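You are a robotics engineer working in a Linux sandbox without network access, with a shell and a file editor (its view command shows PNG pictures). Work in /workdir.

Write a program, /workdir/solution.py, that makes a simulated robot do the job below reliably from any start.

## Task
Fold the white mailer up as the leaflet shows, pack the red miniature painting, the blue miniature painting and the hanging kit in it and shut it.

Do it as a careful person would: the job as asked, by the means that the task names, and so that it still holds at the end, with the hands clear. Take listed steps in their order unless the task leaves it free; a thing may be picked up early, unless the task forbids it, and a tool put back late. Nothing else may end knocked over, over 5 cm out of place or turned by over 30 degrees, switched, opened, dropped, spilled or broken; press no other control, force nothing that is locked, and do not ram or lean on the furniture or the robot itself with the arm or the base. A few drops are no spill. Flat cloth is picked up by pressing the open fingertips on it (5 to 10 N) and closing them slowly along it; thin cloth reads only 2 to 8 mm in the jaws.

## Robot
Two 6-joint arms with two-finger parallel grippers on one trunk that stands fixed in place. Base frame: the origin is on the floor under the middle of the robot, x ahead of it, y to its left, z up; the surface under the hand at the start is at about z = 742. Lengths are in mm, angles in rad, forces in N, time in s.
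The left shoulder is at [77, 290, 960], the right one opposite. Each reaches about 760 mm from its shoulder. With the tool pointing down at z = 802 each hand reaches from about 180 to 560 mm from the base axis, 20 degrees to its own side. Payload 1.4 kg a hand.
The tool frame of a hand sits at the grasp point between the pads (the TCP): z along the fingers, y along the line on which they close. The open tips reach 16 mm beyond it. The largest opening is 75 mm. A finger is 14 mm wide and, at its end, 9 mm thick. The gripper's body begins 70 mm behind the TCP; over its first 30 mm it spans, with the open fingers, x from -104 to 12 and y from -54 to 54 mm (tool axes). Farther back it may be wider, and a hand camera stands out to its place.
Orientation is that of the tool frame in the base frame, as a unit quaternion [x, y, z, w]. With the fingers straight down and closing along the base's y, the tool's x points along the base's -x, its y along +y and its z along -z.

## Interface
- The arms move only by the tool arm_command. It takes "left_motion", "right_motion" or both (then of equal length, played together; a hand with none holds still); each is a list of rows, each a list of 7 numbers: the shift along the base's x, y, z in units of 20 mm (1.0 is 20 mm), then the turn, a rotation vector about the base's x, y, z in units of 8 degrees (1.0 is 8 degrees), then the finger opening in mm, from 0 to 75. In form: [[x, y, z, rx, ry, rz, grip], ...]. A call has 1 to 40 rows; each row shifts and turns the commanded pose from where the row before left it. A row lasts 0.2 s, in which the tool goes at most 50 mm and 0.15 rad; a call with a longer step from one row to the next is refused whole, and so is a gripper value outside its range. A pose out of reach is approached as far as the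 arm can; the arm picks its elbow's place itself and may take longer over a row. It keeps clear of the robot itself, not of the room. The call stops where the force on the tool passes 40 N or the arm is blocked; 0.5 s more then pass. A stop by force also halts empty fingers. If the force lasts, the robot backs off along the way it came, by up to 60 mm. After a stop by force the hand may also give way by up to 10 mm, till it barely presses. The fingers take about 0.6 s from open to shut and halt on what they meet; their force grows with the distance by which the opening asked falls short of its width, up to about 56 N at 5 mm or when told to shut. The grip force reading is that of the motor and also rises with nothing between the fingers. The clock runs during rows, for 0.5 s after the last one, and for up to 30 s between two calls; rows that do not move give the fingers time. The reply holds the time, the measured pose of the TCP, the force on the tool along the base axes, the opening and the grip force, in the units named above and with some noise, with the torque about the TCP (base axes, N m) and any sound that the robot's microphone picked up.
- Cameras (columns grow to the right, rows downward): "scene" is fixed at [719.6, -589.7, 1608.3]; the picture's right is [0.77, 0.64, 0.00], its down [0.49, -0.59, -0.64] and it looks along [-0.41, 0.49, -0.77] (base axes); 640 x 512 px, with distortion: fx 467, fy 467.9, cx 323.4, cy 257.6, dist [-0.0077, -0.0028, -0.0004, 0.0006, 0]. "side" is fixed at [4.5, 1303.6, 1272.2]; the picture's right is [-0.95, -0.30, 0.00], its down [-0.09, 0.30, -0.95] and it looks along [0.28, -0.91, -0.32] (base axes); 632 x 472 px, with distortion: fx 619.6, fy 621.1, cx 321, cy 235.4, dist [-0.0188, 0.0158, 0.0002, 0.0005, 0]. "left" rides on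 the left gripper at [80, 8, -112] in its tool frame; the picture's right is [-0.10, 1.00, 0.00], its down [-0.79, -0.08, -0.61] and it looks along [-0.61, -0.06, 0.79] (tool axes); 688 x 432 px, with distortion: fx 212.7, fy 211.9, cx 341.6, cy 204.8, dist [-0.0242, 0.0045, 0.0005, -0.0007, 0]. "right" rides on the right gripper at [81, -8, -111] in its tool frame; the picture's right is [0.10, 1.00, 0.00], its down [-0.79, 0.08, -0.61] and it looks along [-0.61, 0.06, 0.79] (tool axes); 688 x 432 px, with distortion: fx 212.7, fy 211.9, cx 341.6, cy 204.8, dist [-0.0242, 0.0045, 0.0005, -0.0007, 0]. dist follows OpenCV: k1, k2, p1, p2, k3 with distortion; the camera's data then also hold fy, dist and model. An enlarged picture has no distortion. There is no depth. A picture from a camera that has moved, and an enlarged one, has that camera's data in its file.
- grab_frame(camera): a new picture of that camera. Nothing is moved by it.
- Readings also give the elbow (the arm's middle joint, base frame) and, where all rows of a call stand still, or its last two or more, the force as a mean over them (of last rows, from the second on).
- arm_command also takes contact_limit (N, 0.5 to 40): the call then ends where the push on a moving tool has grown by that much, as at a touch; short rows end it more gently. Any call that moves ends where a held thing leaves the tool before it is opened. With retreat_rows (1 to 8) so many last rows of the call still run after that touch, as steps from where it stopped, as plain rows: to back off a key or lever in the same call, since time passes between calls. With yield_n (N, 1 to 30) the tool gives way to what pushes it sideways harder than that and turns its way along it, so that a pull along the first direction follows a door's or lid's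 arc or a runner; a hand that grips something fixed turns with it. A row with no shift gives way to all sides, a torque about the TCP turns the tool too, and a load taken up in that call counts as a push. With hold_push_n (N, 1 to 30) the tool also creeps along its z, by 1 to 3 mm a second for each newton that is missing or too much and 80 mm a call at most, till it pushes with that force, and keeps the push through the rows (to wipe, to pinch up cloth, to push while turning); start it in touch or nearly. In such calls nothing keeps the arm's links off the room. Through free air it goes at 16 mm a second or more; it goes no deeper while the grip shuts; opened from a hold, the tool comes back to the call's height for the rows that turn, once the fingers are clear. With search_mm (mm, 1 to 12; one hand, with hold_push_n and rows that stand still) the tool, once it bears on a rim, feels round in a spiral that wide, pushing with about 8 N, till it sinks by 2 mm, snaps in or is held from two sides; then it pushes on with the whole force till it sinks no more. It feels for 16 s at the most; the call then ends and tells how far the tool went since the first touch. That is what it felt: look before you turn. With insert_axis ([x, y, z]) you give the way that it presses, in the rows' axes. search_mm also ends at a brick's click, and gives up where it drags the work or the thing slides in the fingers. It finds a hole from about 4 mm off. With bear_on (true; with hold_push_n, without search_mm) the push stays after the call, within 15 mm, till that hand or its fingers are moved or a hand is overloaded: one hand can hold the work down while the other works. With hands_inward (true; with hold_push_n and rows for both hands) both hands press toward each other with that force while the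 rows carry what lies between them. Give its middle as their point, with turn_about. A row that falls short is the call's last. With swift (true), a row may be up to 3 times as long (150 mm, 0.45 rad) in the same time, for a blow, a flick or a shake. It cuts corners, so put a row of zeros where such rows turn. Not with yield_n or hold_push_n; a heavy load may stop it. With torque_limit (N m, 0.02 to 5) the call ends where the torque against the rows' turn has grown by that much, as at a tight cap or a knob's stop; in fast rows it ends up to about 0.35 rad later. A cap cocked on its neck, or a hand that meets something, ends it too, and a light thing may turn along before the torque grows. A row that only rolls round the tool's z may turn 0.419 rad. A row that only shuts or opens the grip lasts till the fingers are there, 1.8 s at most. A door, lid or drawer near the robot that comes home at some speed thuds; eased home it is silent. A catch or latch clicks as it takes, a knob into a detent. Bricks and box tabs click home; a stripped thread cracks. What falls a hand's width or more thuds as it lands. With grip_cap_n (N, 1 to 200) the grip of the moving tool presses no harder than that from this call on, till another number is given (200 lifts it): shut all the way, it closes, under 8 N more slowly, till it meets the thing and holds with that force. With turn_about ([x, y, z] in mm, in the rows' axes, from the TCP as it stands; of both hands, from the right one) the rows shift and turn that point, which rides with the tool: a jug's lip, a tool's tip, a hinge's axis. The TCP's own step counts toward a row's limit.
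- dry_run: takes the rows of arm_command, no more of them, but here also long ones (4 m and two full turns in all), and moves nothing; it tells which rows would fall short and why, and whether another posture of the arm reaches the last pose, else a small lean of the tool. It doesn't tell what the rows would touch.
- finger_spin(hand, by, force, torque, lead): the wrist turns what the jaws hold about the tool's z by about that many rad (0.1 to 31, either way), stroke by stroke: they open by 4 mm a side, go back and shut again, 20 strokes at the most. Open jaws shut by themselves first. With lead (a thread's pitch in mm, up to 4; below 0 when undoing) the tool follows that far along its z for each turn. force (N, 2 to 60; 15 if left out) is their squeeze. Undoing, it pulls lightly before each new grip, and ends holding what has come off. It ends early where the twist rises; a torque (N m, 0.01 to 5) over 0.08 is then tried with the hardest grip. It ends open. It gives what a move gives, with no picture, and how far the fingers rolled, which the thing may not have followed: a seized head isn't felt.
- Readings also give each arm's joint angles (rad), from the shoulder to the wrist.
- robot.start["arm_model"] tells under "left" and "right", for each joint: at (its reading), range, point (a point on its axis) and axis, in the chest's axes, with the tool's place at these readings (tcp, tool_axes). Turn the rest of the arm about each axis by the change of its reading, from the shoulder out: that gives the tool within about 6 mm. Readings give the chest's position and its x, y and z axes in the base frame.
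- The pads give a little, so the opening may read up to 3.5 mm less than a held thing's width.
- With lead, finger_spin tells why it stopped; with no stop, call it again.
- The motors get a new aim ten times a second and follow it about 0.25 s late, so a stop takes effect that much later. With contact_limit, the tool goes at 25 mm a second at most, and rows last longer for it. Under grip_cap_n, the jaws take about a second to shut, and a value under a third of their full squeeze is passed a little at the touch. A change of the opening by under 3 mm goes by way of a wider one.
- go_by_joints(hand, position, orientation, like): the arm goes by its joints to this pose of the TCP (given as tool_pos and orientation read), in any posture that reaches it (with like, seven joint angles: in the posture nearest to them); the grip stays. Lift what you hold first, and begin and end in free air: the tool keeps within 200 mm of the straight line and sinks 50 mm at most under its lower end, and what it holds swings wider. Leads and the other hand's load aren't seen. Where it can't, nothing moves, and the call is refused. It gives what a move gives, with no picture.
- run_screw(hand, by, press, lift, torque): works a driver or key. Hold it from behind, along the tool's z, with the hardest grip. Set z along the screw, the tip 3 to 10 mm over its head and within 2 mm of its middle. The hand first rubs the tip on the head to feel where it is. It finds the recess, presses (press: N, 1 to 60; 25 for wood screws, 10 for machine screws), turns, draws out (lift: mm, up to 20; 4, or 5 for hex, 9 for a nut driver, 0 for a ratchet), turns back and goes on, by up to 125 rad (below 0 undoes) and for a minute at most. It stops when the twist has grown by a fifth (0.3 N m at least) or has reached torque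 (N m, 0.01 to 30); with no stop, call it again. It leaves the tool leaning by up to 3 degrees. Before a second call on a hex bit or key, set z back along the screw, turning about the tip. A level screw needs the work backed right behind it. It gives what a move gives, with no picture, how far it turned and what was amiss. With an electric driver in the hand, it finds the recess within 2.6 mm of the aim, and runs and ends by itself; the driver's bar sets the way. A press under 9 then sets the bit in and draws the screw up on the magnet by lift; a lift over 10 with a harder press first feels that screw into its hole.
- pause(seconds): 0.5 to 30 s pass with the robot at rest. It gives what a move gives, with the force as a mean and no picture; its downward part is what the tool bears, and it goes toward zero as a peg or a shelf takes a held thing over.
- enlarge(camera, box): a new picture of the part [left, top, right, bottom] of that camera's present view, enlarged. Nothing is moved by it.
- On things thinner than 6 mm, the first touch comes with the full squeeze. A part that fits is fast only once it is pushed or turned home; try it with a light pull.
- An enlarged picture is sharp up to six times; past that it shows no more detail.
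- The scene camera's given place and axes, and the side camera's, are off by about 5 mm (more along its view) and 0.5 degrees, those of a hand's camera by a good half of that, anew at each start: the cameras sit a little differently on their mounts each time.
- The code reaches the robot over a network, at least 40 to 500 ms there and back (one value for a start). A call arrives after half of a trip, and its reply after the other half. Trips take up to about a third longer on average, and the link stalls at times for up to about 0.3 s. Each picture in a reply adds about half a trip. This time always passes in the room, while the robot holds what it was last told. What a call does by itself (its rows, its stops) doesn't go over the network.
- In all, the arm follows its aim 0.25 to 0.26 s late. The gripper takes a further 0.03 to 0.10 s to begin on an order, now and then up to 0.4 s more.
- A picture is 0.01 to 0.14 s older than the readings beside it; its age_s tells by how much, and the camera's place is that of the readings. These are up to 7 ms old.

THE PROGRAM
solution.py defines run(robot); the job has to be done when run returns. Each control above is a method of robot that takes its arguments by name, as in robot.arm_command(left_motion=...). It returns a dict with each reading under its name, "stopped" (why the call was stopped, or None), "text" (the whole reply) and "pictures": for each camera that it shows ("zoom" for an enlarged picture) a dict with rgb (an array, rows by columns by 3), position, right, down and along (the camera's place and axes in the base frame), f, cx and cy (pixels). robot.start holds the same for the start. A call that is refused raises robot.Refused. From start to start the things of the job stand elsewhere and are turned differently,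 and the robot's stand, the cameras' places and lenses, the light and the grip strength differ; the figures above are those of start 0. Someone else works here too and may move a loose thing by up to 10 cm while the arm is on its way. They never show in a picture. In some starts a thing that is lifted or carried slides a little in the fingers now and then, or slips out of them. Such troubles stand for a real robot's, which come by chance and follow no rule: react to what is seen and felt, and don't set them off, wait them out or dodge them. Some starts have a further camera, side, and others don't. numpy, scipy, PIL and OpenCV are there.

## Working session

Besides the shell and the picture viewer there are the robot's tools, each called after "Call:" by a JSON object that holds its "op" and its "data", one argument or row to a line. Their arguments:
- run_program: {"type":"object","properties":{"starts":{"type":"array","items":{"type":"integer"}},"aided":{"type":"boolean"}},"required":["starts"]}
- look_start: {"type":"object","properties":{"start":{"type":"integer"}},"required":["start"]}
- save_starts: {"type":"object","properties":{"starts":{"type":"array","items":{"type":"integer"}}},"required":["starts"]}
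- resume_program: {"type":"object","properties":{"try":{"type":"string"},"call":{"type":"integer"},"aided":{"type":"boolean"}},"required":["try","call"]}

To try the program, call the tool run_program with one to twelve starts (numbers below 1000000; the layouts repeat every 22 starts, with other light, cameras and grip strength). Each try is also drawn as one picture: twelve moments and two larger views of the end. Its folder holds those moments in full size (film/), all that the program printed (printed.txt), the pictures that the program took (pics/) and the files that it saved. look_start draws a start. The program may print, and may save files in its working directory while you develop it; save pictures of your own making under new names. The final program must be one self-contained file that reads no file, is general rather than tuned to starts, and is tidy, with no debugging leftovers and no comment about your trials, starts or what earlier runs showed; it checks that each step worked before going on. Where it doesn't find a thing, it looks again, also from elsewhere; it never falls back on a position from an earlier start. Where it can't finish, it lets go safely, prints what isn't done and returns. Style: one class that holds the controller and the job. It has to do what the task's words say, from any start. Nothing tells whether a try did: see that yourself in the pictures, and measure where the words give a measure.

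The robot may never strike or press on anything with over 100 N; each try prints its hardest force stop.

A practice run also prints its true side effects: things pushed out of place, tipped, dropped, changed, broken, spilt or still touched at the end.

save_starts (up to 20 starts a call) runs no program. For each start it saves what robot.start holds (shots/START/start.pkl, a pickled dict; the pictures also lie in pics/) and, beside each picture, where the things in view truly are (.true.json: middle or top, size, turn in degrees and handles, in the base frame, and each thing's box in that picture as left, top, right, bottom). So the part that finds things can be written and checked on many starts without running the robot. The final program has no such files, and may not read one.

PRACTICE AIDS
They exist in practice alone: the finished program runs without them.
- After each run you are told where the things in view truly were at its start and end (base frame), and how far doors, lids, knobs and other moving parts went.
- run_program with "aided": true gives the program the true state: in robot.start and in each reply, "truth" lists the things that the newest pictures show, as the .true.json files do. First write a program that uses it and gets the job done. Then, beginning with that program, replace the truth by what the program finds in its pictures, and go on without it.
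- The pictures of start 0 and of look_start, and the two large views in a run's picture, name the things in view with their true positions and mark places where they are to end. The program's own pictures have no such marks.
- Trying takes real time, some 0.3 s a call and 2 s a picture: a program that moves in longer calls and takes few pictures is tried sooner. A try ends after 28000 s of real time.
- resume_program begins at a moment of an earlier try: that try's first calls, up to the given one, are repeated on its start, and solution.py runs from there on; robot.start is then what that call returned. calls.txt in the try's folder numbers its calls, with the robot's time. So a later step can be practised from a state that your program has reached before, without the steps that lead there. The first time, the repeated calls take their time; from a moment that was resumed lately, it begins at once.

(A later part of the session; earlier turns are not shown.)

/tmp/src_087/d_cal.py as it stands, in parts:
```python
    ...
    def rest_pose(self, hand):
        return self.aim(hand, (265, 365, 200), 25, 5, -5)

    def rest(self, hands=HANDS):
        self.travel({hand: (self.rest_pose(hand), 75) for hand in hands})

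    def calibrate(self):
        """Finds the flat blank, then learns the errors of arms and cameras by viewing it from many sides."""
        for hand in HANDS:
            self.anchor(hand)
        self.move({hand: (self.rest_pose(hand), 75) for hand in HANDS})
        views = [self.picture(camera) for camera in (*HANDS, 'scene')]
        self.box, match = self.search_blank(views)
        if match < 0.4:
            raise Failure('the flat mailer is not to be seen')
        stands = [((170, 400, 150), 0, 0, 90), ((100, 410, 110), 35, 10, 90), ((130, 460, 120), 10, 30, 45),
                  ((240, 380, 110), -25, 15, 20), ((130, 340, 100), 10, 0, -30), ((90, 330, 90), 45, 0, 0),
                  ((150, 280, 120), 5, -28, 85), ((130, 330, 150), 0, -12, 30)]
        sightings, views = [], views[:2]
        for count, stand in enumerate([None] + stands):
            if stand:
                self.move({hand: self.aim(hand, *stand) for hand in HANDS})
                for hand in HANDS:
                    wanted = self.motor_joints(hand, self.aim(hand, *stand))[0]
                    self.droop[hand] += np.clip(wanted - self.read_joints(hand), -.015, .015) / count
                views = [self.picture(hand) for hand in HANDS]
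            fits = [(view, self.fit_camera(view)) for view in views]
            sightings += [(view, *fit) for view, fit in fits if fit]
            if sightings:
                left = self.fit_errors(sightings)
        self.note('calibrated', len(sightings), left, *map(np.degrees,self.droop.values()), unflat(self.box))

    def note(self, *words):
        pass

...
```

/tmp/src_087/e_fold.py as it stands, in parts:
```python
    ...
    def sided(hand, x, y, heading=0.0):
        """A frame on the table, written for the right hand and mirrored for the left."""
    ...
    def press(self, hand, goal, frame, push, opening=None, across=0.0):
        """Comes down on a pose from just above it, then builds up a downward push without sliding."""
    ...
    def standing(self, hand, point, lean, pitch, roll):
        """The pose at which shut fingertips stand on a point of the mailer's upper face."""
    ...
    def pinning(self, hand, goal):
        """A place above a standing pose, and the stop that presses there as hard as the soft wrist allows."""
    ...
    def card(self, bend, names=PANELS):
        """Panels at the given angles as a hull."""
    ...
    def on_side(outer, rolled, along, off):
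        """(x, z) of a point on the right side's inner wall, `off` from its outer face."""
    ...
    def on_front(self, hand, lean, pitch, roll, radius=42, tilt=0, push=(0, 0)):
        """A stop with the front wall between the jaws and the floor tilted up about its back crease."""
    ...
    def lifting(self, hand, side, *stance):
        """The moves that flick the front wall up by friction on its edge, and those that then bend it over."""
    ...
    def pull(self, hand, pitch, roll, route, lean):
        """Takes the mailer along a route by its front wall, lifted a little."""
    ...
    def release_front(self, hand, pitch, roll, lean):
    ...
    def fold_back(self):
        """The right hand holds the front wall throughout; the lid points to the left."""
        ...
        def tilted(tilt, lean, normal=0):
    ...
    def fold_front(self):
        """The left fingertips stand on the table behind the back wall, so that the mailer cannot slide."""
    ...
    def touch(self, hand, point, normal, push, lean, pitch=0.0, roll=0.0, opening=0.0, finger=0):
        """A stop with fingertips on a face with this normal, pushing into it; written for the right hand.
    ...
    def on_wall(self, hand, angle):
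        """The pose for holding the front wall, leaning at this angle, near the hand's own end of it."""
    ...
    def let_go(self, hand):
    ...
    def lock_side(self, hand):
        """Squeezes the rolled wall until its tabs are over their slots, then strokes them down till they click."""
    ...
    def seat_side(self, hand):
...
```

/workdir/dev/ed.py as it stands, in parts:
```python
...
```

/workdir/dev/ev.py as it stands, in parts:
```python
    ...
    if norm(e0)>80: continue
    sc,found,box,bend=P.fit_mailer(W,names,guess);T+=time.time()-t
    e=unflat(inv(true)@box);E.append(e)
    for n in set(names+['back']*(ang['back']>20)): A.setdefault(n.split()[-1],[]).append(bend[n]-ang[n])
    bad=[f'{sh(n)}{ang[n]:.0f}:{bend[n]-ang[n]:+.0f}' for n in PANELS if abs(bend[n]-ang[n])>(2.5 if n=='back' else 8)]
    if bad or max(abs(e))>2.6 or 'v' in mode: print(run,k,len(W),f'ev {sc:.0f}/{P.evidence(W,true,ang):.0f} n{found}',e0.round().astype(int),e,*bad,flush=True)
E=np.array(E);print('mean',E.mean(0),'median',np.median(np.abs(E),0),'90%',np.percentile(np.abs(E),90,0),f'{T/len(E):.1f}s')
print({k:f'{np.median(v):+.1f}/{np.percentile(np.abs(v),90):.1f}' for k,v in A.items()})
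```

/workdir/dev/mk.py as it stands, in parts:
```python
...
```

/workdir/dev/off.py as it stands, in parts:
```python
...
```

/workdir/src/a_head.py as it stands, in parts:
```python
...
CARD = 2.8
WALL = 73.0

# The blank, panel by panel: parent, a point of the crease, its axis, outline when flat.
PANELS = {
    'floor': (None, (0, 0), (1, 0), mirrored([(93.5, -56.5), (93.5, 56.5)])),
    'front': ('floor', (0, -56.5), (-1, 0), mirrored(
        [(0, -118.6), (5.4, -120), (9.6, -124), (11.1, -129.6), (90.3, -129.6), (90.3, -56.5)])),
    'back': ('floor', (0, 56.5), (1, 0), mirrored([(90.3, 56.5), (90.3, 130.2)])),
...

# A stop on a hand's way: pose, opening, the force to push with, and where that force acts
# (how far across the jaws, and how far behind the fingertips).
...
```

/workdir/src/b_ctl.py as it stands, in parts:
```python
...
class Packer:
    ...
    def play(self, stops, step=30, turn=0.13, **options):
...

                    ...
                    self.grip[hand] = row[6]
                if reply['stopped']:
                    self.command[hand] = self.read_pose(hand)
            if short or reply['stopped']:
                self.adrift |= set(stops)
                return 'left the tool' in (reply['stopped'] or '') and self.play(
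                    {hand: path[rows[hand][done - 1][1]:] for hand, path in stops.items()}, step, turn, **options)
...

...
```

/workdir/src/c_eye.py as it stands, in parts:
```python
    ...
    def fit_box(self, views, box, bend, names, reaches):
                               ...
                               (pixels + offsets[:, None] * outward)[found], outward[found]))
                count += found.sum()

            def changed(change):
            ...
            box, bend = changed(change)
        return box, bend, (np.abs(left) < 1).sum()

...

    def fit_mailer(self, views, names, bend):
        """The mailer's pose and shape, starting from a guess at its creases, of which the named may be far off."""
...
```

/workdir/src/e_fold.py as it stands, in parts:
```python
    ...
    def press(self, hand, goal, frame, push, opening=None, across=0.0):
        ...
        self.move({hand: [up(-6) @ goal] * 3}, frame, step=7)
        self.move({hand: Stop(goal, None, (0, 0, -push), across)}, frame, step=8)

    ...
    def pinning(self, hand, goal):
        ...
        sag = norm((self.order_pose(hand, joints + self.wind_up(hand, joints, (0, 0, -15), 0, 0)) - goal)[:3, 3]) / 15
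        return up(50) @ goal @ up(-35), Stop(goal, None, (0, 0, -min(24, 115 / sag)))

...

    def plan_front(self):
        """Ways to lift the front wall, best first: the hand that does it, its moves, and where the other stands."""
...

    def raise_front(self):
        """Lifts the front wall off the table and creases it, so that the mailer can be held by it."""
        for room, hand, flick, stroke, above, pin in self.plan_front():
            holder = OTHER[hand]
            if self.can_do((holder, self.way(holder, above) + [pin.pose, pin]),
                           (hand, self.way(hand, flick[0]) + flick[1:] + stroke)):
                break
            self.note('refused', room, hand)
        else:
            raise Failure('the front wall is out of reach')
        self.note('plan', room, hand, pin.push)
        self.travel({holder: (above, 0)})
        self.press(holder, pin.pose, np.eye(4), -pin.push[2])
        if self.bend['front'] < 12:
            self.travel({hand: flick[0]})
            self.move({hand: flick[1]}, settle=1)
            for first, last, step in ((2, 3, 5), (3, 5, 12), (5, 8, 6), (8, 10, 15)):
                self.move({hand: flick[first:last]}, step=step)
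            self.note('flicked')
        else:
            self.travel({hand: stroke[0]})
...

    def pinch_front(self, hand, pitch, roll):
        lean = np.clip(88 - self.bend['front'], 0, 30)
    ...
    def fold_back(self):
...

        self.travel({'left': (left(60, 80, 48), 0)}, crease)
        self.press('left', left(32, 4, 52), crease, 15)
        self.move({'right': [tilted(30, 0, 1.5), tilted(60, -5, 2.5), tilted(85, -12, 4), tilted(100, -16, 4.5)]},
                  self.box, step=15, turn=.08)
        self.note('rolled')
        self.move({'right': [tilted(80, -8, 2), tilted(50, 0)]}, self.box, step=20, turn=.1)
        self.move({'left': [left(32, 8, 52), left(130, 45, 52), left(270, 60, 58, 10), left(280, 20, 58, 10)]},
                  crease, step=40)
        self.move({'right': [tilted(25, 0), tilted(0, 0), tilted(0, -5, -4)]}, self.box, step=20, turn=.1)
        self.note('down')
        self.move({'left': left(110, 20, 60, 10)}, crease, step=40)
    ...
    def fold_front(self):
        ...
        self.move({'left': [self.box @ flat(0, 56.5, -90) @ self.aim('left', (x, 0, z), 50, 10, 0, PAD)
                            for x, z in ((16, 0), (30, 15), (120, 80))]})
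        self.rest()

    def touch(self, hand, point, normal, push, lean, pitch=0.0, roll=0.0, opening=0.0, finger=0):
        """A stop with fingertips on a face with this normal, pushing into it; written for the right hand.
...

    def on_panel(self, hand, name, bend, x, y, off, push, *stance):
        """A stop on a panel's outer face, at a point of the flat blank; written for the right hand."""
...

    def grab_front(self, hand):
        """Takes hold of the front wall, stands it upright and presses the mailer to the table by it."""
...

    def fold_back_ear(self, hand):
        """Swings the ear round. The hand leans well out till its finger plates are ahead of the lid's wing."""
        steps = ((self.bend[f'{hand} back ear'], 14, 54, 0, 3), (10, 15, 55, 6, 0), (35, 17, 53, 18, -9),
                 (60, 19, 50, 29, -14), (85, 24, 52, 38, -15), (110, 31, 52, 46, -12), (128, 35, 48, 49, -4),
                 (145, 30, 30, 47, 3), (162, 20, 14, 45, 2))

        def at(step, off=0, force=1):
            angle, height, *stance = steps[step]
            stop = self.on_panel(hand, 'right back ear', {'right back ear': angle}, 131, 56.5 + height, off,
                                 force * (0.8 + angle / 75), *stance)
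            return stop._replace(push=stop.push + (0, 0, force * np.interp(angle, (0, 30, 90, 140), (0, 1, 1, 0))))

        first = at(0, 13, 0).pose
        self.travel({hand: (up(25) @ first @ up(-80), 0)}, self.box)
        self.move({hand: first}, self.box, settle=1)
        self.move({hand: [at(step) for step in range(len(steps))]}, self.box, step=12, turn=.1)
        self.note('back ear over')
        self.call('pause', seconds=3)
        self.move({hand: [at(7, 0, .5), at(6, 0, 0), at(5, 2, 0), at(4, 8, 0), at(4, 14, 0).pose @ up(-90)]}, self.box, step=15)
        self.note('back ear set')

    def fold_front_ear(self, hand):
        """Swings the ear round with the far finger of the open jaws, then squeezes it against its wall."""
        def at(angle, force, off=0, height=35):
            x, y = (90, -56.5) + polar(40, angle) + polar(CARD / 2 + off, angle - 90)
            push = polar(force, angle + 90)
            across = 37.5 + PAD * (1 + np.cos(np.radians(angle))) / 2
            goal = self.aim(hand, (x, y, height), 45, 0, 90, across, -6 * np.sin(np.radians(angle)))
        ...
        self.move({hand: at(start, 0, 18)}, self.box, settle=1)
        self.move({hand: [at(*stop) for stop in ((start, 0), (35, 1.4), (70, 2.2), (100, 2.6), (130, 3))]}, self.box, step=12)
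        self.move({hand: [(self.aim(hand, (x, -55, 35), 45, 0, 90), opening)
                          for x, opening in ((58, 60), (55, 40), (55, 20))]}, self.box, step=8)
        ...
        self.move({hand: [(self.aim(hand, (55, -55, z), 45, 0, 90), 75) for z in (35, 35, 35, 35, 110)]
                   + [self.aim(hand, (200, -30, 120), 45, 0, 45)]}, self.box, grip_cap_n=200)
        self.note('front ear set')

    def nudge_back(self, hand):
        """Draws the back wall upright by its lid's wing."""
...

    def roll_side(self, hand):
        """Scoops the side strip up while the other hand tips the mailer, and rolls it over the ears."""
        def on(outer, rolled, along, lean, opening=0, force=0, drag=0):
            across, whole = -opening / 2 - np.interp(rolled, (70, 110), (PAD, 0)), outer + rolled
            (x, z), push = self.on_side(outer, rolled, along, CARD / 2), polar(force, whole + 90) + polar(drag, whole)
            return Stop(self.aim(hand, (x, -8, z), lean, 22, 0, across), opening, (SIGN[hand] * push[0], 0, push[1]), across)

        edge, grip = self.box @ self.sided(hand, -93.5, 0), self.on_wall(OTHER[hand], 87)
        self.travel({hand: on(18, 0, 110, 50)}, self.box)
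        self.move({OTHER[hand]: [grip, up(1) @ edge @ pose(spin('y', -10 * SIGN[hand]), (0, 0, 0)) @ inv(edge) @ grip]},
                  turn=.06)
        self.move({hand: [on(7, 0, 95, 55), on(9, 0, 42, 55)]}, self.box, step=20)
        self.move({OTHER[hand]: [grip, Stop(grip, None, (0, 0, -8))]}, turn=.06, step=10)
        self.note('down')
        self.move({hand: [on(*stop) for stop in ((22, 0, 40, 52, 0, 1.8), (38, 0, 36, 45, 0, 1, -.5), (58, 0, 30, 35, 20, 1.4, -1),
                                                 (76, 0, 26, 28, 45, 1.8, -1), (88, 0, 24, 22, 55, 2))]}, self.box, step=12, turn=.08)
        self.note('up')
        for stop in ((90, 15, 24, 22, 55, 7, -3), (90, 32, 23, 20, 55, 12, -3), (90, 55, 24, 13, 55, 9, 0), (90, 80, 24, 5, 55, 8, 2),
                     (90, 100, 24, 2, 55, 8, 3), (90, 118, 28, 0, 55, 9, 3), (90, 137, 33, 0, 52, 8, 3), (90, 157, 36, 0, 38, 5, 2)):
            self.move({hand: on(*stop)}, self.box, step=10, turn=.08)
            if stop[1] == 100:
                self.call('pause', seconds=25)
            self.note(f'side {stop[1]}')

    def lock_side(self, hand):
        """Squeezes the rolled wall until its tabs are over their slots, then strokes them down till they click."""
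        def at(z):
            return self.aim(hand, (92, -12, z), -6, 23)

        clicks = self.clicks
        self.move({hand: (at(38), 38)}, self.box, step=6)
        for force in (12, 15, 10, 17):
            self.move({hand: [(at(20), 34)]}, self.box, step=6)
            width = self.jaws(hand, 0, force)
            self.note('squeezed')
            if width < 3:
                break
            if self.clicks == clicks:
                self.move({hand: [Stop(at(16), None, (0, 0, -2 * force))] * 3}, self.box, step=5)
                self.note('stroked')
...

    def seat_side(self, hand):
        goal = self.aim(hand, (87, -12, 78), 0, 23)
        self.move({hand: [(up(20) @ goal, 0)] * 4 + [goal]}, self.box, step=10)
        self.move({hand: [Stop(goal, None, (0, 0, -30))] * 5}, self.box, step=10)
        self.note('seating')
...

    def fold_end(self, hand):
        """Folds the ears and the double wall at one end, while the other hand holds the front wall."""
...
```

```bash
cd /workdir/dev; export OMP_NUM_THREADS=1 OPENBLAS_NUM_THREADS=1
python3 - <<'E'
from ed import *
sub('src/c_eye.py',"                count += found.sum()\n","                count += clear.sum()\n")
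sub('src/c_eye.py',"return box, bend, (np.abs(left) < 1).sum()","return box, bend, (np.abs(left) < 1).sum() / max(count, 100)")
fn('src/c_eye.py','fit_mailer','''
    def fit_mailer(self, views, box, bend, names):
        """The mailer's pose and shape, starting from a guess at both; the named creases may be far off."""
        walls = ['back'] if bend['back'] > 20 else ['front'] if bend['front'] > 20 else []
        box, bend, _ = self.fit_box(views, box, bend, walls, (24, 12, 6, 3))
        for span in (240, 12):
            for name in names:
                bend = self.scan(views, box, bend, name, span)
            box, bend, share = self.fit_box(views, box, bend, walls, (4, 2))
        return Fit(self.evidence(views, box, bend), share, box, bend)
''')
sub('src/a_head.py',"# A stop on a hand's way","""# The mailer as views show it: how well they bear it out, the share of its outline found, its pose and its creases.
Fit = namedtuple('Fit', 'evidence share box bend')

# A stop on a hand's way""")
sub('dev/ev.py',"P.fit_mailer(W,names,guess)","P.fit_mailer(W,P.box,guess,names)")
sub('dev/ev.py',"n{found}","n{found:.2f}")
sub('dev/ev.py',"E.append(e)","E.append(e);A.setdefault('S',[]).append((round(found,2),round(sc),run[9:],k,len(W)))")
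sub('dev/ev.py',"E=np.array(E);","print(sorted(A['S'])[:14],np.median([a[0] for a in A.pop('S')]));E=np.array(E);")
E
python3 mk.py; python3 ev.py '087_*' e | tail -3 > /tmp/a.txt & python3 ev.py '087_*' p | tail -32; wait; cat /tmp/a.txt
```

```text
087_start0 19 2 ev 883/857 n0.48 [6 6 3] [ 0.4 -0.8  1.4] T83:+14
087_start13 10 2 ev 761/706 n0.59 [ 1 -1  0] [-2.5  0.8  0.3] rt94:-25
087_start13 12 1 ev 261/220 n0.47 [-16 -20   3] [ 1.1  0.2 -0.3] B85:+3
087_start13 19 2 ev 776/784 n0.62 [3 8 0] [-1.2 -0.6  0.1] T81:+14
087_start7 11 1 ev 458/360 n0.60 [-3 -3  0] [-2.4 -2.7 -0.3]
087_start8 3 2 ev 637/553 n0.81 [2 1 0] [-0.  -2.8 -0.8]
087_start8 10 2 ev 889/835 n0.61 [1 0 0] [-2.7 -0.3 -0.1] rt93:-20 ri86:+24
087_start9 10 2 ev 798/741 n0.58 [ 0 -1  1] [-3.1  0.2  0.6] rt90:-20 ri89:-11
087_start9 17 2 ev 793/808 n0.39 [ 7  3 -1] [-1.5  3.3  1.9]
087_start9 19 2 ev 852/804 n0.62 [4 4 1] [-0.6  1.2  0.4] T87:+10
[(np.float64(0.39), 793, '9', 17, 2), (np.float64(0.45), 931, '8', 17, 2), (np.float64(0.47), 261, '13', 12, 1), (np.float64(0.47), 1055, '7', 17, 2), (np.float64(0.48), 883, '0', 19, 2), (np.float64(0.5), 780, '3', 9, 2), (np.float64(0.51), 923, '7', 16, 2), (np.float64(0.53), 861, '13', 17, 2), (np.float64(0.53), 885, '9', 18, 2), (np.float64(0.53), 914, '0', 17, 2), (np.float64(0.53), 941, '7', 13, 2), (np.float64(0.54), 848, '9', 13, 2), (np.float64(0.54), 1019, '7', 14, 2), (np.float64(0.55), 817, '8', 13, 2)] 0.62
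mean [-0.3  0.1  0.1] median [0.7 0.6 0.3] 90% [1.9 1.5 0.7] 2.4s
{'front': '-0.4/2.2', 'ear': '-0.8/3.7', 'back': '+0.7/1.3', 'inner': '+4.5/12.6', 'outer': '-0.6/3.6', 'top': '+1.1/20.3', 'wing': '+0.9/2.9', 'flap': '+3.9/13.8', 'lid': '-1.3/2.4'}
[(np.float64(0.39), 793, '9', 17, 2), (np.float64(0.44), 942, '8', 17, 2), (np.float64(0.47), 260, '13', 12, 1), (np.float64(0.47), 1058, '7', 17, 2), (np.float64(0.5), 780, '3', 9, 2), (np.float64(0.51), 923, '7', 16, 2), (np.float64(0.52), 850, '13', 17, 2), (np.float64(0.53), 880, '9', 18, 2), (np.float64(0.53), 941, '7', 13, 2), (np.float64(0.54), 848, '9', 13, 2), (np.float64(0.54), 857, '0', 19, 2), (np.float64(0.54), 901, '0', 17, 2), (np.float64(0.54), 1002, '8', 18, 2), (np.float64(0.54), 1019, '7', 14, 2)] 0.62
mean [-0.3  0.1  0.1] median [0.7 0.6 0.3] 90% [1.9 1.5 0.8] 2.4s
{'front': '+0.7/2.4', 'back': '+0.7/1.3', 'ear': '-0.9/3.5', 'top': '+1.1/20.3', 'outer': '-0.6/3.6', 'inner': '+4.5/12.6', 'wing': '+0.9/2.8', 'flap': '+3.8/13.7', 'lid': '+0.7/1.1'}
```

```bash
cd /workdir; for s in 0 7 9; do python3 dev/lg.py 087_start$s creased shut l B,L,T,rw,lw | tail -9; done; python3 dev/lg.py 087_start5 ready front b | head -20
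```

```text
 !! 533 stopped in row 2 (left hand): the held thing left the tool; the commanded pose is now the measured one []
#176 lid 52 rw=101 B=86 L=57 T=114 lw=90 d[1,8,-2]   l:[2.8 -10.4 115.8] l49 p17 F[0.7 -3.7 4. ] w41.6
#177 lid 64 rw=101 B=86 L=70 T=108 lw=90 d[-1,10,-4]   l:[-2. -16.9 100.6] l48 p19 F[-0.4 -1.8 3.5] w40.4
#178 lid 69 rw=101 B=86 L=86 T=92 lw=90 d[-6,-6,-3]   l:[-5. -47.3 81.3] l32 p18 F[-2.7 -0.7 1.3] w60.2
#179 lid 79 rw=101 B=87 L=92 T=87 lw=90 d[-6,-6,-3]   l:[-8.8 -55.8 76.3] l32 p7 F[-1. 0.2 3.5] w75.1
#180 lid 91 rw=101 B=87 L=96 T=84 lw=90 d[-6,-7,-3]   l:[-12.3 -57.7 71.9] l32 p4 F[-4.5 -6.2 14.9] w74.9
#181 shut rw=101 B=87 L=96 T=83 lw=90 d[-6,-6,-3]   l:[-4.1 -53.4 132.6] l34 p4 F[-0. 0.4 -0.7] w75.0
#184 look rw=101 B=87 L=96 T=83 lw=90 d[-6,-6,-3]  
== shut call 552 t=950.9
 !! 526 stopped in row 2 (left hand): the held thing left the tool; the commanded pose is now the measured one []
#175 lid 52 B=86 rw=101 L=56 T=114 lw=101 d[4,4,-1] tilt1  l:[-0.4 -12.5 116.8] l48 p17 F[-0.6 -3.6 5.8] w41.4
#176 lid 64 B=86 rw=101 L=65 T=114 lw=101 d[3,6,-2]   l:[-2. -17. 104.4] l48 p20 F[0.6 -2.5 4.3] w41.1
#177 lid 69 B=87 rw=101 L=83 T=94 lw=101 d[-3,-6,1]   l:[-5.9 -46.4 82.8] l31 p18 F[0.8 1.1 0.9] w59.9
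#178 lid 79 B=87 rw=101 L=91 T=88 lw=101 d[-4,-8,1]   l:[-11.1 -56.3 77.2] l32 p6 F[-1.8 -1.5 1.2] w75.1
#179 lid 91 B=87 rw=101 L=95 T=84 lw=101 d[-5,-9,1]   l:[-13.3 -58.9 72.2] l31 p4 F[-2.2 -1.5 13.6] w75.0
#180 shut B=87 rw=101 L=95 T=84 lw=101 d[-4,-8,2]   l:[-5.8 -55.4 134.4] l33 p4 F[1.3 0.1 -1.8] w75.0
#183 look B=87 rw=101 L=95 T=84 lw=101 d[-4,-8,2]  
== shut call 544 t=945.2
#178 lid 38 rw=102 B=86 L=44 lw=102 T=114 d[1,2,0] tilt1  l:[1.6 -4.6 134. ] l48 p12 F[0.6 -2.3 4.6] w41.6
#179 lid 52 rw=102 B=86 L=56 lw=102 T=114 d[1,2,0] tilt4  l:[1.7 -10.9 120.6] l49 p18 F[0.3 -2. 5.2] w41.7
#180 lid 64 rw=101 B=86 L=67 lw=101 T=114 d[-2,6,-2] tilt1  l:[-4.5 -16.4 101.2] l48 p20 F[-0. -2.5 3.9] w42.1
#181 lid 69 rw=101 B=90 L=78 lw=101 T=98 d[-3,0,-1]   l:[-2.9 -46.8 86.5] l33 p18 F[1. 0.9 2. ] w60.0
#182 lid 79 rw=101 B=90 L=87 lw=101 T=92 d[-4,-2,-1]   l:[-7.7 -57.3 79.8] l33 p7 F[0.1 -1.6 0. ] w74.9
#183 lid 91 rw=101 B=90 L=92 lw=101 T=87 d[-5,-4,-1]   l:[-12.4 -59.4 72.9] l32 p4 F[-2.8 -4.1 12.3] w74.8
#184 shut rw=101 B=90 L=92 lw=101 T=87 d[-4,-4,-1]   l:[-3. -56.2 136.7] l35 p4 F[-0.1 0.3 -1.1] w74.9
#187 look rw=101 B=90 L=92 lw=101 T=87 d[-4,-4,-1]  
== shut call 550 t=1019.1
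##### 087_start5
 plan 39.42 right (0, 0, np.float64(-13.39286765645134))
 !! 92 stopped in row 16 (left hand): the arm was blocked (hand on something outside); the commanded pose is now the measured one []
#37 flicked d[4,19,2]   l:[-38.8 21. 14.3] l40 p-27 F[-0.2 1. 0.7] w0.0 r:[-26.2 -149.3 23. ] l8 p8 F[-3.9 0.5 2.1] w0.1
#38 stroked d[4,19,2]   l:[-38.9 21. 14.2] l40 p-27 F[-0.9 0.9 0.5] w0.0 r:[64.9 -24.9 47.9] l7 p19 F[-3.6 -0.5 1.6] w0.1
#41 look d[2,20,1]  
== front call 112 t=185.4
```

```bash
cd /workdir/dev; cat > /tmp/e1.py <<'E'
from ed import *
# ---- controller
sub('src/b_ctl.py',"""                if reply['stopped']:
                    self.command[hand] = self.read_pose(hand)
            if short or reply['stopped']:
                self.adrift |= set(stops)
""","""            if reply['stopped']:
                self.command, self.adrift = {hand: self.read_pose(hand) for hand in HANDS}, set(HANDS)
            if short or reply['stopped']:
                self.adrift |= set(stops)
""")
sub('src/a_head.py',"WALL = 73.0\n","""WALL = 73.0

# Where the mailer is worked on: x, y and heading.
SIDEWAYS = (150, 420, 90)
STRAIGHT = (0, 388, 0)
CLOSE_BY = (0, 350, 0)
""")
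# ---- looking
fn('src/d_cal.py','rest','''
    def rest(self, hands=HANDS):
        self.travel({hand: (self.rest_pose(hand), 75) for hand in hands})

    def look(self, expected, hands=HANDS):
        """Finds the mailer's pose, and the creases that may have changed, each given with a guess at its angle."""
        guess, views = {**self.bend, **expected}, []
        for stand in (REST, ((240, 410, 250), 12, 5, 15), ((300, 330, 240), 25, 15, -20)):
            self.travel({hand: (self.aim(hand, *stand), 75) for hand in hands})
            views += [self.prepare(self.picture(hand)) for hand in hands]
            fits = [self.fit_mailer(views, self.box, guess, expected)]
            if fits[0].share < 0.4:
                for bend in (guess, self.bend):
                    boxes = [self.fit_box(views, self.box @ flat(*change), bend, [], (40, 20, 10, 5))[0]
                             for change in itertools.product((-65, 0, 65), (-65, 0, 65), (-15, 15))]
                    box = max(boxes, key=lambda box: self.evidence(views, box, bend))
                    fits.append(self.fit_mailer(views, box, bend, expected))
            best = max(fits, key=lambda fit: fit.evidence)
            self.note('seen', best, expected)
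            if best.share > 0.3 and best.evidence > 100:
                self.box, self.bend = best.box, best.bend
                return
        raise Failure('the mailer is not to be seen')

    def recheck(self, *names, hands=HANDS):
        self.look({name: self.bend[name] for name in names}, hands)

    def lies_at(self, place, distance, turn):
        x, y, heading = unflat(inv(flat(*place)) @ self.box)
        return np.hypot(x, y) < distance and abs(heading) < turn
''')
sub('src/d_cal.py',"return self.aim(hand, (265, 365, 200), 25, 5, -5)","return self.aim(hand, *REST)")
sub('src/a_head.py',"CLOSE_BY = (0, 350, 0)\n","CLOSE_BY = (0, 350, 0)\nREST = ((265, 365, 200), 25, 5, -5)  # where the right hand rests and looks from: place, lean, pitch and roll\n")
fn('src/d_cal.py','calibrate','''
    def find_blank(self):
        """Finds the flat mailer roughly, and gives the hands' views of it."""
        for stand in (REST, ((200, 400, 280), 10, 10, 45), ((330, 330, 260), 25, 15, -20)):
            self.travel({hand: (self.aim(hand, *stand), 75) for hand in HANDS})
            views = [self.picture(camera) for camera in (*HANDS, 'scene')]
            self.box, match = self.search_blank(views)
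            if match > 0.4:
                return views[:2]
        raise Failure('the flat mailer is not to be seen')

    def calibrate(self):
        """Learns the errors of arms and cameras by viewing the flat mailer from many sides; tells if they agree."""
        stands = [((170, 400, 150), 0, 0, 90), ((100, 410, 110), 35, 10, 90), ((130, 460, 120), 10, 30, 45),
                  ((240, 380, 110), -25, 15, 20), ((130, 340, 100), 10, 0, -30), ((90, 330, 90), 45, 0, 0),
                  ((150, 280, 120), 5, -28, 85), ((130, 330, 150), 0, -12, 30)]
        self.errors = {hand: np.zeros(24) for hand in HANDS}
        sightings, views, misses = [], self.find_blank(), []
        for count, stand in enumerate([None] + stands):
            if stand:
                self.move({hand: self.aim(hand, *stand) for hand in HANDS})
                for hand in HANDS:
                    wanted = self.motor_joints(hand, self.aim(hand, *stand))[0]
                    self.droop[hand] += np.clip(wanted - self.read_joints(hand), -.015, .015) / count
                views = [self.picture(hand) for hand in HANDS]
            fits = [(view, self.fit_camera(view)) for view in views]
            sightings += [(view, *fit) for view, fit in fits if fit]
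            if sightings:
                misses = self.fit_errors(sightings)
        self.note('calibrated', len(sightings), misses, unflat(self.box))
        return all(sum(view['camera'] == hand and miss < 5 for (view, *_), miss in zip(sightings, misses)) >= 6
                   for hand in HANDS)
''')
# ---- front wall
F='src/e_fold.py'
sub(F,"        self.move({hand: Stop(goal, None, (0, 0, -push), across)}, frame, step=8)","        return self.move({hand: Stop(goal, None, (0, 0, -push), across)}, frame, step=8)")
sub(F,"min(24, 115 / sag)","min(24, 105 / sag)")
fn(F,'plan_front','''
    def plan_front(self, tried):
        """Ways to lift the front wall, best first: the stances, the lifting hand, its moves, and the other's."""
        swept = [self.card({'front': angle}, ('front', 'left front ear', 'right front ear')) for angle in (60, 90, 120)]
        lifts, plans = [], []
        for lift in itertools.product(HANDS, (1, -1), (-8, -20, 5, 20), (0, 180)):
            flick, stroke = self.lifting(*lift)
            keys = [flick[1], flick[7], stroke[2], stroke[7]]
            room = min(30, *(self.margin(lift[0], stop.pose) for stop in keys)) - abs(lift[2] + 5) / 5
            lifts.append((room, lift, flick, stroke))
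        for room, lift, flick, stroke in sorted(lifts, key=lambda lift: -lift[0])[:8]:
            hand, side = lift[:2]
            lifters = [self.hull(hand, self.wound(hand, stop), 0) for stop in (flick[4], flick[7], stroke[7])]
            for stance in itertools.product((55, 40, 20), (0, 25, -20), (0, 45)):
                goal = self.standing(OTHER[hand], (-42 * side, 22), *stance)
                above, pin = self.pinning(OTHER[hand], goal)
                holders = [self.hull(OTHER[hand], place, 0) for place in (goal, self.wound(OTHER[hand], pin))]
                if all(lifters) and all(holders):
                    gaps = [(self.gap(holder, lifter) - 45) / 2 for lifter in lifters for holder in holders]
                    gaps += [2 * self.gap(holders[0], card) for card in swept] + [self.trunk_gap(holders[1]) - 10]
                    gaps += [self.margin(OTHER[hand], place) for place in (goal, above)]
                    worth = min(room, *gaps) - pin.push[2] - 6 * tried.count(lift) - 10 * tried.count(stance)
                    plans.append((worth, [lift, stance], hand, flick, stroke, above, pin))
        return sorted(plans, key=lambda plan: -plan[0])

    def lift_front(self, hand, flick, stroke, above, pin):
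        holder = OTHER[hand]
        self.travel({holder: (above, 0)})
        if self.press(holder, pin.pose, np.eye(4), -pin.push[2]):
            if self.bend['front'] < 15:
                self.travel({hand: flick[0]})
                self.move({hand: flick[1]}, settle=1)
                for first, last, step in ((2, 3, 5), (3, 5, 12), (5, 8, 6), (8, 10, 15)):
                    self.move({hand: flick[first:last]}, step=step)
                self.note('flicked')
            else:
                self.travel({hand: stroke[0]})
            self.move({hand: stroke[1:3]}, step=20)
            self.move({hand: stroke[3:8]}, step=12)
            self.note('stroked')
            self.move({hand: stroke[8:]}, step=20)
        self.move({holder: [pin.pose, up(12) @ pin.pose, above]})

    def shove(self):
        """Slides the flat mailer toward a handier place, with the fingertips of both hands standing on it."""
        start = unflat(self.box)
        way = np.array([60, 415]) - start[:2]
        way *= min(1, 70 / norm(way))
        goals = {hand: self.aim(hand, (SIGN[hand] * start[0] + 80, start[1], CARD + 4), 30, 10, 45) for hand in HANDS}
        self.travel({hand: (up(30) @ goal, 0) for hand, goal in goals.items()})
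        self.move(goals, step=10)
        self.move({hand: [Stop(goal, None, (0, 0, -6)), Stop(flat(*way) @ goal, None, (*(way * 2.5 / norm(way)), -6)),
                          flat(*way) @ goal, up(40) @ flat(*way) @ goal] for hand, goal in goals.items()}, step=10)
        self.box = flat(*way) @ self.box
        self.note('shoved')
''')
fn(F,'raise_front','''
    def raise_front(self):
        """Lifts the front wall off the table and creases it, so that the mailer can be held by it."""
        tried = []
        for _ in range(7):
            for worth, stances, hand, flick, stroke, above, pin in self.plan_front(tried)[:40]:
                if self.can_do((OTHER[hand], self.way(OTHER[hand], above) + [pin.pose, pin]),
                               (hand, self.way(hand, flick[0]) + flick[1:] + stroke)):
                    tried += stances
                    self.note('plan', worth, stances, pin.push)
                    self.lift_front(hand, flick, stroke, above, pin)
                    self.look({'front': 55})
                    break
            else:
                self.shove()
                self.recheck('front')
            if self.bend['front'] > 35:
                return
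        raise Failure('the front wall could not be lifted')
''')
fn(F,'pinch_front','''
    def has_card(self, hand):
        return 1 < self.reading[f'{hand}_width'] < 6

    def pinch_front(self, hand, pitch, roll):
        lean = np.clip(88 - self.bend['front'], 0, 30)
        self.travel({hand: (self.on_front(hand, lean, pitch, roll, 115).pose, 55)}, self.box)
        self.move({hand: self.on_front(hand, lean, pitch, roll)}, self.box, settle=1)
        self.jaws(hand, 0)
''')
fn(F,'drag','''
    def drag(self, goal, last, hands, keep):
        """Brings the mailer to a goal in as many grips as it takes. With `keep`, the last grip stays."""
        for _ in range(8):
            if not keep and self.lies_at(goal, 20, 8):
                return
            route, lean = self.route(np.array(goal, float)), np.clip(88 - self.bend['front'], 0, 20)

            def length(stance):
                return len(list(itertools.takewhile(lambda place: min(
                    self.margin(stance[0], place @ self.on_front(stance[0], lean, *stance[1:], radius).pose, 45)
                    for radius in (42, 115)) > 8, route)))

            stances = [last] + list(itertools.product(hands, (0, 15, -15, 30), (180, 0)))
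            stance = last if length(last) == len(route) else max(stances, key=length)
            hand, count = stance[0], length(stance)
            self.note('drag', stance, count, len(route))
            if not count:
                break
            self.travel({OTHER[hand]: self.aim(OTHER[hand], (420, 300, 230), 0, 0, 20)})
            self.pinch_front(*stance)
            if self.has_card(hand):
                self.pull(*stance, route[:count], lean)
                self.bend['front'] = 90 - lean
            if keep and stance == last and count == len(route) and self.has_card(hand):
                self.look({}, [OTHER[hand]])
                arrived, self.box = self.lies_at(goal, 14, 7), route[-1]
                if arrived:
                    return
            self.release_front(*stance, lean)
            self.recheck('front')
        raise Failure('the mailer could not be turned')
''')
sub(F,"""        self.travel({'left': (left(60, 80, 48), 0)}, crease)
        self.press('left', left(32, 4, 52), crease, 15)
        self.move({'right': [tilted(30, 0, 1.5), tilted(60, -5, 2.5), tilted(85, -12, 4), tilted(100, -16, 4.5)]},
                  self.box, step=15, turn=.08)
        self.note('rolled')
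        self.move({'right': [tilted(80, -8, 2), tilted(50, 0)]}, self.box, step=20, turn=.1)
        self.move({'left': [left(32, 8, 52), left(130, 45, 52), left(270, 60, 58, 10), left(280, 20, 58, 10)]},
                  crease, step=40)
        self.move({'right': [tilted(25, 0), tilted(0, 0), tilted(0, -5, -4)]}, self.box, step=20, turn=.1)
""","""        if self.bend['back'] < 25:
            self.travel({'left': (left(60, 80, 48), 0)}, crease)
            self.press('left', left(32, 4, 52), crease, 15)
            self.move({'right': [tilted(30, 0, 1.5), tilted(60, -5, 2.5), tilted(85, -12, 4), tilted(100, -16, 4.5)]},
                      self.box, step=15, turn=.08)
            self.note('rolled')
            self.move({'right': [tilted(80, -8, 2), tilted(50, 0)]}, self.box, step=20, turn=.1)
            self.move({'left': [left(32, 8, 52), left(130, 45, 52), left(270, 60, 58, 10), left(280, 20, 58, 10)]},
                      crease, step=40)
            self.move({'right': [tilted(25, 0), tilted(0, 0)]}, self.box, step=20, turn=.1)
        else:
            self.travel({'left': (left(280, 40, 58, 10), 0)}, crease)
        self.move({'right': tilted(0, -5, -4)}, self.box, step=20, turn=.1)
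""")
sub(F,"""                            for x, z in ((16, 0), (30, 15), (120, 80))]})
        self.rest()
""","""                            for x, z in ((16, 0), (30, 15), (120, 80))]})

    def stand_walls(self):
        """Stands the back and the front wall up."""
        ears = {f'{hand} {wall} ear': -22 for hand in HANDS for wall in ('front', 'back')}
        for _ in range(3):
            self.drag(SIDEWAYS, ('right', 30, 0), HANDS[::-1], True)
            self.fold_back()
            self.fold_front()
            self.look({'back': 85, 'front': 92, **ears})
            if self.bend['back'] > 68 and self.bend['front'] > 72:
                self.mark('walls')
                self.drag(STRAIGHT, ('right', 0, 180), ['right'], False)
                self.recheck(*ears)
                return
        raise Failure('the front and back walls do not stay up')
""")
fn(F,'on_panel','''
    def on_panel(self, hand, name, bend, x, y, off, push, *stance, face=-1):
        """A stop on a panel's outer face (-1) or its inner one, at a point of the blank; written for the right hand."""
        bend = {**self.bend, **{key.replace(hand, 'right'): self.bend[key] for key in PANELS if hand in key}, **bend}
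        motion = self.panel_poses(bend)[name]
        return self.touch(hand, carry(motion, (x, y, face * (CARD / 2 + off))), face * motion[:3, 2], push, *stance)
''')
fn(F,'grab_front','''
    def grab_front(self, hand, place):
        """Takes hold of the front wall, stands it upright, slides the mailer to its place and presses it down there."""
        for _ in range(3):
            goal = self.on_wall(hand, self.bend['front'])
            self.travel({hand: (up(60) @ goal, 60)})
            self.move({hand: goal}, settle=2)
            self.jaws(hand, 0)
            if self.has_card(hand):
                stops = [goal, self.on_wall(hand, 87)]
                self.bend['front'] = 87
                if self.lies_at(place, 7, 3):
                    self.move({hand: [Stop(stop, None, (0, 0, -8)) for stop in stops]}, step=8)
                    return
                self.box = flat(*place)
                self.move({hand: [up(2) @ stop for stop in stops[1:] + [self.on_wall(hand, 87)] * 2]}, step=15)
                self.bear_down(hand)
                self.look({}, [OTHER[hand]])
                if self.has_card(hand):
                    return
            self.let_go(hand)
            self.recheck('front')
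        raise Failure('the front wall could not be gripped')

    def bear_down(self, hand):
        self.move({hand: Stop(self.on_wall(hand, 87), None, (0, 0, -8))}, step=10)
''')
fn(F,'fold_back_ear','''
    def fold_back_ear(self, hand):
        """Swings the ear round. The hand leans well out till its finger plates are ahead of the lid's wing."""
        angles, *course = np.transpose([(-15, 14, 54, 0, 3), (10, 15, 55, 6, 0), (35, 17, 53, 18, -9),
                                        (60, 19, 50, 29, -14), (85, 24, 52, 38, -15), (110, 31, 52, 46, -12),
                                        (128, 35, 48, 49, -4), (145, 30, 30, 47, 3), (162, 20, 14, 45, 2)])

        def at(angle, off=0, force=1):
            height, *stance = (np.interp(angle, angles, values) for values in course)
            stop = self.on_panel(hand, 'right back ear', {'right back ear': angle}, 131, 56.5 + height, off,
                                 force * (0.8 + angle / 75), *stance)
            return stop._replace(push=stop.push + (0, 0, force * np.interp(angle, (0, 30, 90, 140), (0, 1, 1, 0))))

        start = self.bend[f'{hand} back ear']
        first = at(start, 13, 0).pose
        self.travel({hand: (up(25) @ first @ up(-80), 0)}, self.box)
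        self.move({hand: first}, self.box, settle=1)
        self.move({hand: [at(start)] + [at(angle) for angle in angles[1:] if angle > start]}, self.box, step=12, turn=.1)
        self.note('back ear over')
        self.call('pause', seconds=3)
        self.move({hand: [at(145, 0, .5), at(128, 0, 0), at(110, 2, 0), at(85, 8, 0), at(85, 14, 0).pose @ up(-90)]},
                  self.box, step=15)
        self.note('back ear set')
''')
sub(F,"""            push = polar(force, angle + 90)
            across = 37.5""","""            if off and angle < 0:
                y = min(y, -58.5 + polar(52, angle)[1] - off)
            push = polar(force, angle + 90)
            across = 37.5""")
sub(F,"""        self.move({hand: [at(*stop) for stop in ((start, 0), (35, 1.4), (70, 2.2), (100, 2.6), (130, 3))]}, self.box, step=12)
""","""        self.move({hand: [at(start, 0)] + [at(*stop) for stop in ((35, 1.4), (70, 2.2), (100, 2.6), (130, 3))
                                           if stop[0] > start]}, self.box, step=12)
""")
fn(F,'nudge_back','''
    def tuck_ears(self, hand):
        """Folds in both ears at one end, while the other hand holds the front wall."""
        folds = {f'{hand} back ear': self.fold_back_ear, f'{hand} front ear': self.fold_front_ear}
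        for _ in range(7):
            left = [ear for ear in folds if self.bend[ear] < 74]
            if not left:
                return
            folds[left[0]](hand)
            self.look({**{name: self.bend[name] for name in ('back', f'{hand} wing', *folds)}, left[0]: 95}, [hand])
        raise Failure(f'the {left[0]} does not stay in')

    def nudge_back(self, hand):
        """Stands the back wall nearly upright by pushing on the lid's wing."""
        start = self.bend['back']
        face = np.sign(start - 85)

        def at(angle, off=0, push=0, x=122):
            return self.on_panel(hand, 'right wing', {'back': angle}, x, 196, off, push, 50, 8, 0, face=face)

        self.travel({hand: at(start, 25, 0, 185)}, self.box)
        self.move({hand: [at(start, 25), at(start), at(85 + face, 0, .4)]}, self.box, step=12)
        self.move({hand: [at(85 + 9 * face)]}, self.box, step=5)
        self.move({hand: [at(85 + 9 * face, 5), at(85 + 9 * face, 5, 0, 190)]}, self.box, step=20)
        self.note('nudged')
''')
fn(F,'roll_side','''
    def roll_side(self, hand):
        """Scoops the side strip up while the other hand tips the mailer, and rolls it over the ears."""
        def on(outer, rolled, along, lean, opening=0, force=0, drag=0, off=0):
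            across, whole = -opening / 2 - np.interp(rolled, (70, 110), (PAD, 0)), outer + rolled
            x, z = self.on_side(outer, rolled, along, CARD / 2 + off)
            push = polar(force, whole + 90) + polar(drag, whole)
            return Stop(self.aim(hand, (x, -8, z), lean, 22, 0, across), opening, (SIGN[hand] * push[0], 0, push[1]), across)

        outer, rolled = self.bend[f'{hand} outer'], self.bend[f'{hand} top'] + self.bend[f'{hand} inner']
        if outer < 25:
            edge, grip = self.box @ self.sided(hand, -93.5, 0), self.on_wall(OTHER[hand], 87)
            self.travel({hand: on(18, 0, 110, 50)}, self.box)
            self.move({OTHER[hand]: [grip, up(1) @ edge @ pose(spin('y', -10 * SIGN[hand]), (0, 0, 0)) @ inv(edge) @ grip]},
                      turn=.06)
            self.move({hand: [on(7, 0, 95, 55), on(9, 0, 42, 55)]}, self.box, step=20)
            self.move({OTHER[hand]: [grip, Stop(grip, None, (0, 0, -8))]}, turn=.06, step=10)
            self.note('down')
            stops = [(22, 0, 40, 52, 0, 1.8), (38, 0, 36, 45, 0, 1, -.5), (58, 0, 30, 35, 20, 1.4, -1),
                     (76, 0, 26, 28, 45, 1.8, -1), (88, 0, 24, 22, 55, 2)]
            rolled = 0
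        else:
            rolled = min(rolled, 100)
            lean = np.interp(outer + rolled, (40, 90, 170), (45, 22, 5))
            self.travel({hand: on(outer, rolled, 26, lean, 55, off=35)}, self.box)
            stops = [(outer, rolled, 26, lean, 55), (88, rolled, 24, np.interp(rolled, (0, 80), (22, 5)), 55, 3)]
        self.move({hand: [on(*stop) for stop in stops]}, self.box, step=12, turn=.08)
        self.note('up')
        for stop in ((15, 24, 22, 55, 7, -3), (32, 23, 20, 55, 12, -3), (55, 24, 13, 55, 9, 0), (80, 24, 5, 55, 8, 2),
                     (100, 24, 2, 55, 8, 3), (118, 28, 0, 55, 9, 3), (137, 33, 0, 52, 8, 3), (157, 36, 0, 38, 5, 2)):
            if stop[0] >= rolled:
                self.move({hand: on(90, *stop)}, self.box, step=10, turn=.08)
                if stop[0] == 100:
                    self.call('pause', seconds=25)
                self.note(f'side {stop[0]}')
''')
sub(F,"(0, 0, -2 * force))] * 3","(0, 0, -min(25, 2 * force)))] * 3")
sub(F,"""self.box, grip_cap_n=200)
        return self.clicks > clicks
""","""self.box, grip_cap_n=200)
""")
sub(F,"""    def seat_side(self, hand):
""",'''    def seat_side(self, hand):
        """Presses on the ridge of the rolled wall, so that its tabs go all the way home."""
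''')
sub(F,"[Stop(goal, None, (0, 0, -30))] * 5","[Stop(goal, None, (0, 0, -27))] * 5")
fn(F,'fold_end','''
    def double_wall(self, hand):
        """Rolls the side strip into a double wall and locks it, while the other hand holds the front wall."""
        rolled = {f'{hand} {name}': 90 for name in ('outer', 'top', 'inner')}
        for _ in range(4):
            for _ in range(3):
                if not 82 < self.bend['back'] < 89.5:
                    self.nudge_back(hand)
                    self.look({'back': 85}, [hand])
            clicks = self.clicks
            self.mark(f'{hand} ears')
            self.roll_side(hand)
            self.lock_side(hand)
            self.seat_side(hand)
            self.look(rolled, [hand])
            if self.clicks > clicks and self.bend[f'{hand} outer'] > 80:
                self.bend.update(rolled)
                return
            self.bear_down(OTHER[hand])
        raise Failure(f'the {hand} wall does not lock')

    def fold_ends(self):
        """Tucks in the four ears, then makes both side walls."""
        for hand, steps in (('right', [self.tuck_ears]), ('left', [self.tuck_ears, self.double_wall]),
                            ('right', [self.tuck_ears, self.double_wall])):
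            self.grab_front(OTHER[hand], STRAIGHT)
            for step in steps:
                step(hand)
            self.let_go(OTHER[hand])
            self.recheck('back', *[f'{side} {wall} ear' for side in HANDS for wall in ('front', 'back')
                                   if self.bend[f'{side} outer'] < 25])
            self.mark(f'{hand} end {len(steps)}')
''')
E
python3 /tmp/e1.py && python3 mk.py && python3 -c "import sol"
```

```text
  File "/tmp/e1.py", line 234
    ""","""                            for x, z in ((16, 0), (30, 15), (120, 80))]})
        ^^^^^^^^^^^^^^^^^^^^^^^^^^^^^^^^^^^^^^^^^^^^^^^^^^^^^^^^^^^^^^^^^^^^^^^^^^^^
SyntaxError: invalid syntax. Perhaps you forgot a comma?
```

```bash
cd /workdir/dev; python3 - <<'E'
s=open('/tmp/e1.py').read()
a=s.index('''""","""                            for x, z in ((16, 0), (30, 15), (120, 80))]})\n\n    def stand_walls''')
b=s.index("do not stay up')\n\"\"\")")
s=s[:a]+'""",'+"'''"+s[a+7:b]+"do not stay up')\n''')"+s[b+len("do not stay up')\n\"\"\")"):]
open('/tmp/e1.py','w').write(s)
E
cp -r /workdir/src /tmp/src_088; PYTHONPATH=. python3 /tmp/e1.py && python3 mk.py && python3 -c "import sol"
```

```text
(no output)
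```

```bash
cd /workdir/dev; cat > t37.py <<'E'
from off import *
import json,glob
def truth(n):
    T={}
    for g in glob.glob(f'/workdir/shots/{n}/pics/*.true.json'):
        j=json.load(open(g));j=j['things'] if isinstance(j,dict) and 'things' in j else j
        for t in j: T[t['name']]=t
    return T
def rm(t): return inv(ROOM)@pose(spin('z',t['yaw']),[*t['centre'][:2],742])
if __name__=='__main__':
  for n in range(22):
    T=truth(n)
    print(n,*[(k,unflat(rm(t)).round().astype(int).tolist(),t['size'] if n==0 else '') for k,t in T.items() if k not in GOODS and not k.startswith('white mailer')])
E
python3 t37.py
```

```text
0
1
2
3
4
5
6
7
8
9
10
11
12
13
14
15
16
17
18
19
20
21
```

View /workdir/shots/11/pics/000_scene.png

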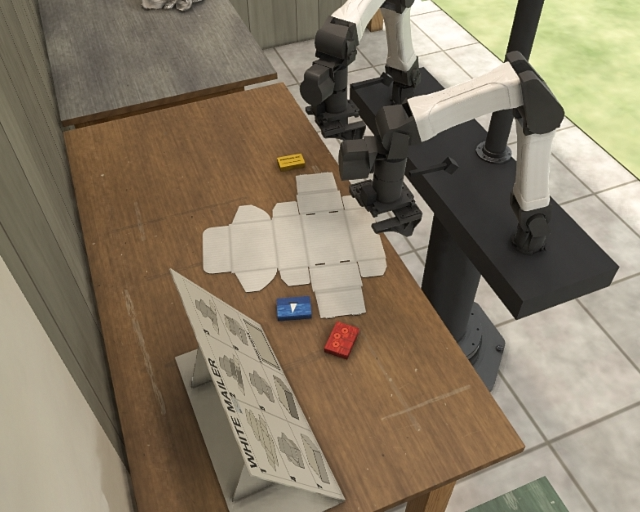

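```bash
cd /workdir/dev; cat > t38.py <<'E'
import glob,pickle,numpy as np,re
from t37 import *
seen={}
for f in sorted(glob.glob('/workdir/runs/08[147]*/data.pkl'))[::-1]:
    st=int(re.search(r'start(\d+)',f)[1])
    D=pickle.load(open(f,'rb'))
    for p in D['pics']:
        L=[t for k,t in p.get('things',{}).items() if 'leaflet' in k]
        if L: seen[st]=L[0];break
for st in sorted(seen,key=lambda s:s%22): t=seen[st];print(st,st%22,unflat(rm(t)).round(),t['size'] if st==0 else '',end=' | ')
print(seen[0])
E
python3 t38.py; python3 -c "
import json;j=json.load(open('/workdir/shots/11/pics/000_scene.true.json'));j=j['things'] if 'things' in j else j;print([t['name'] for t in j][:8])"
```

```text
0 0 [-358.  686.    5.] [420.0, 193.0, 265.0] | 22 0 [-358.  686.    5.]  | 23 1 [-352.  748.    2.]  | 2 2 [-381.  708.   14.]  | 3 3 [-377.  735.  -10.]  | 26 4 [-339.  687.   10.]  | 5 5 [-311.  744.  -13.]  | 28 6 [-456.  698.    1.]  | 6 6 [-456.  698.    1.]  | 7 7 [-421.  691.   -7.]  | 11 11 [-420.  741.    3.]  | 13 13 [-406.  755.    7.]  | 40 18 [-279.  476.   21.]  | 19 19 [-350.  804.   -6.]  | {'name': 'leaflet', 'centre': [686.0, 358.0, 875.0], 'size': [420.0, 193.0, 265.0], 'yaw': -85.0, 'tilt': 0, 'foot_top_z': [742.0, 1007.0]}
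['white mailer', 'red miniature painting', 'white mailer inside', 'blue miniature painting', 'hanging kit', 'white mailer right front ear', 'white mailer left front ear', 'white mailer right outer wall']
```

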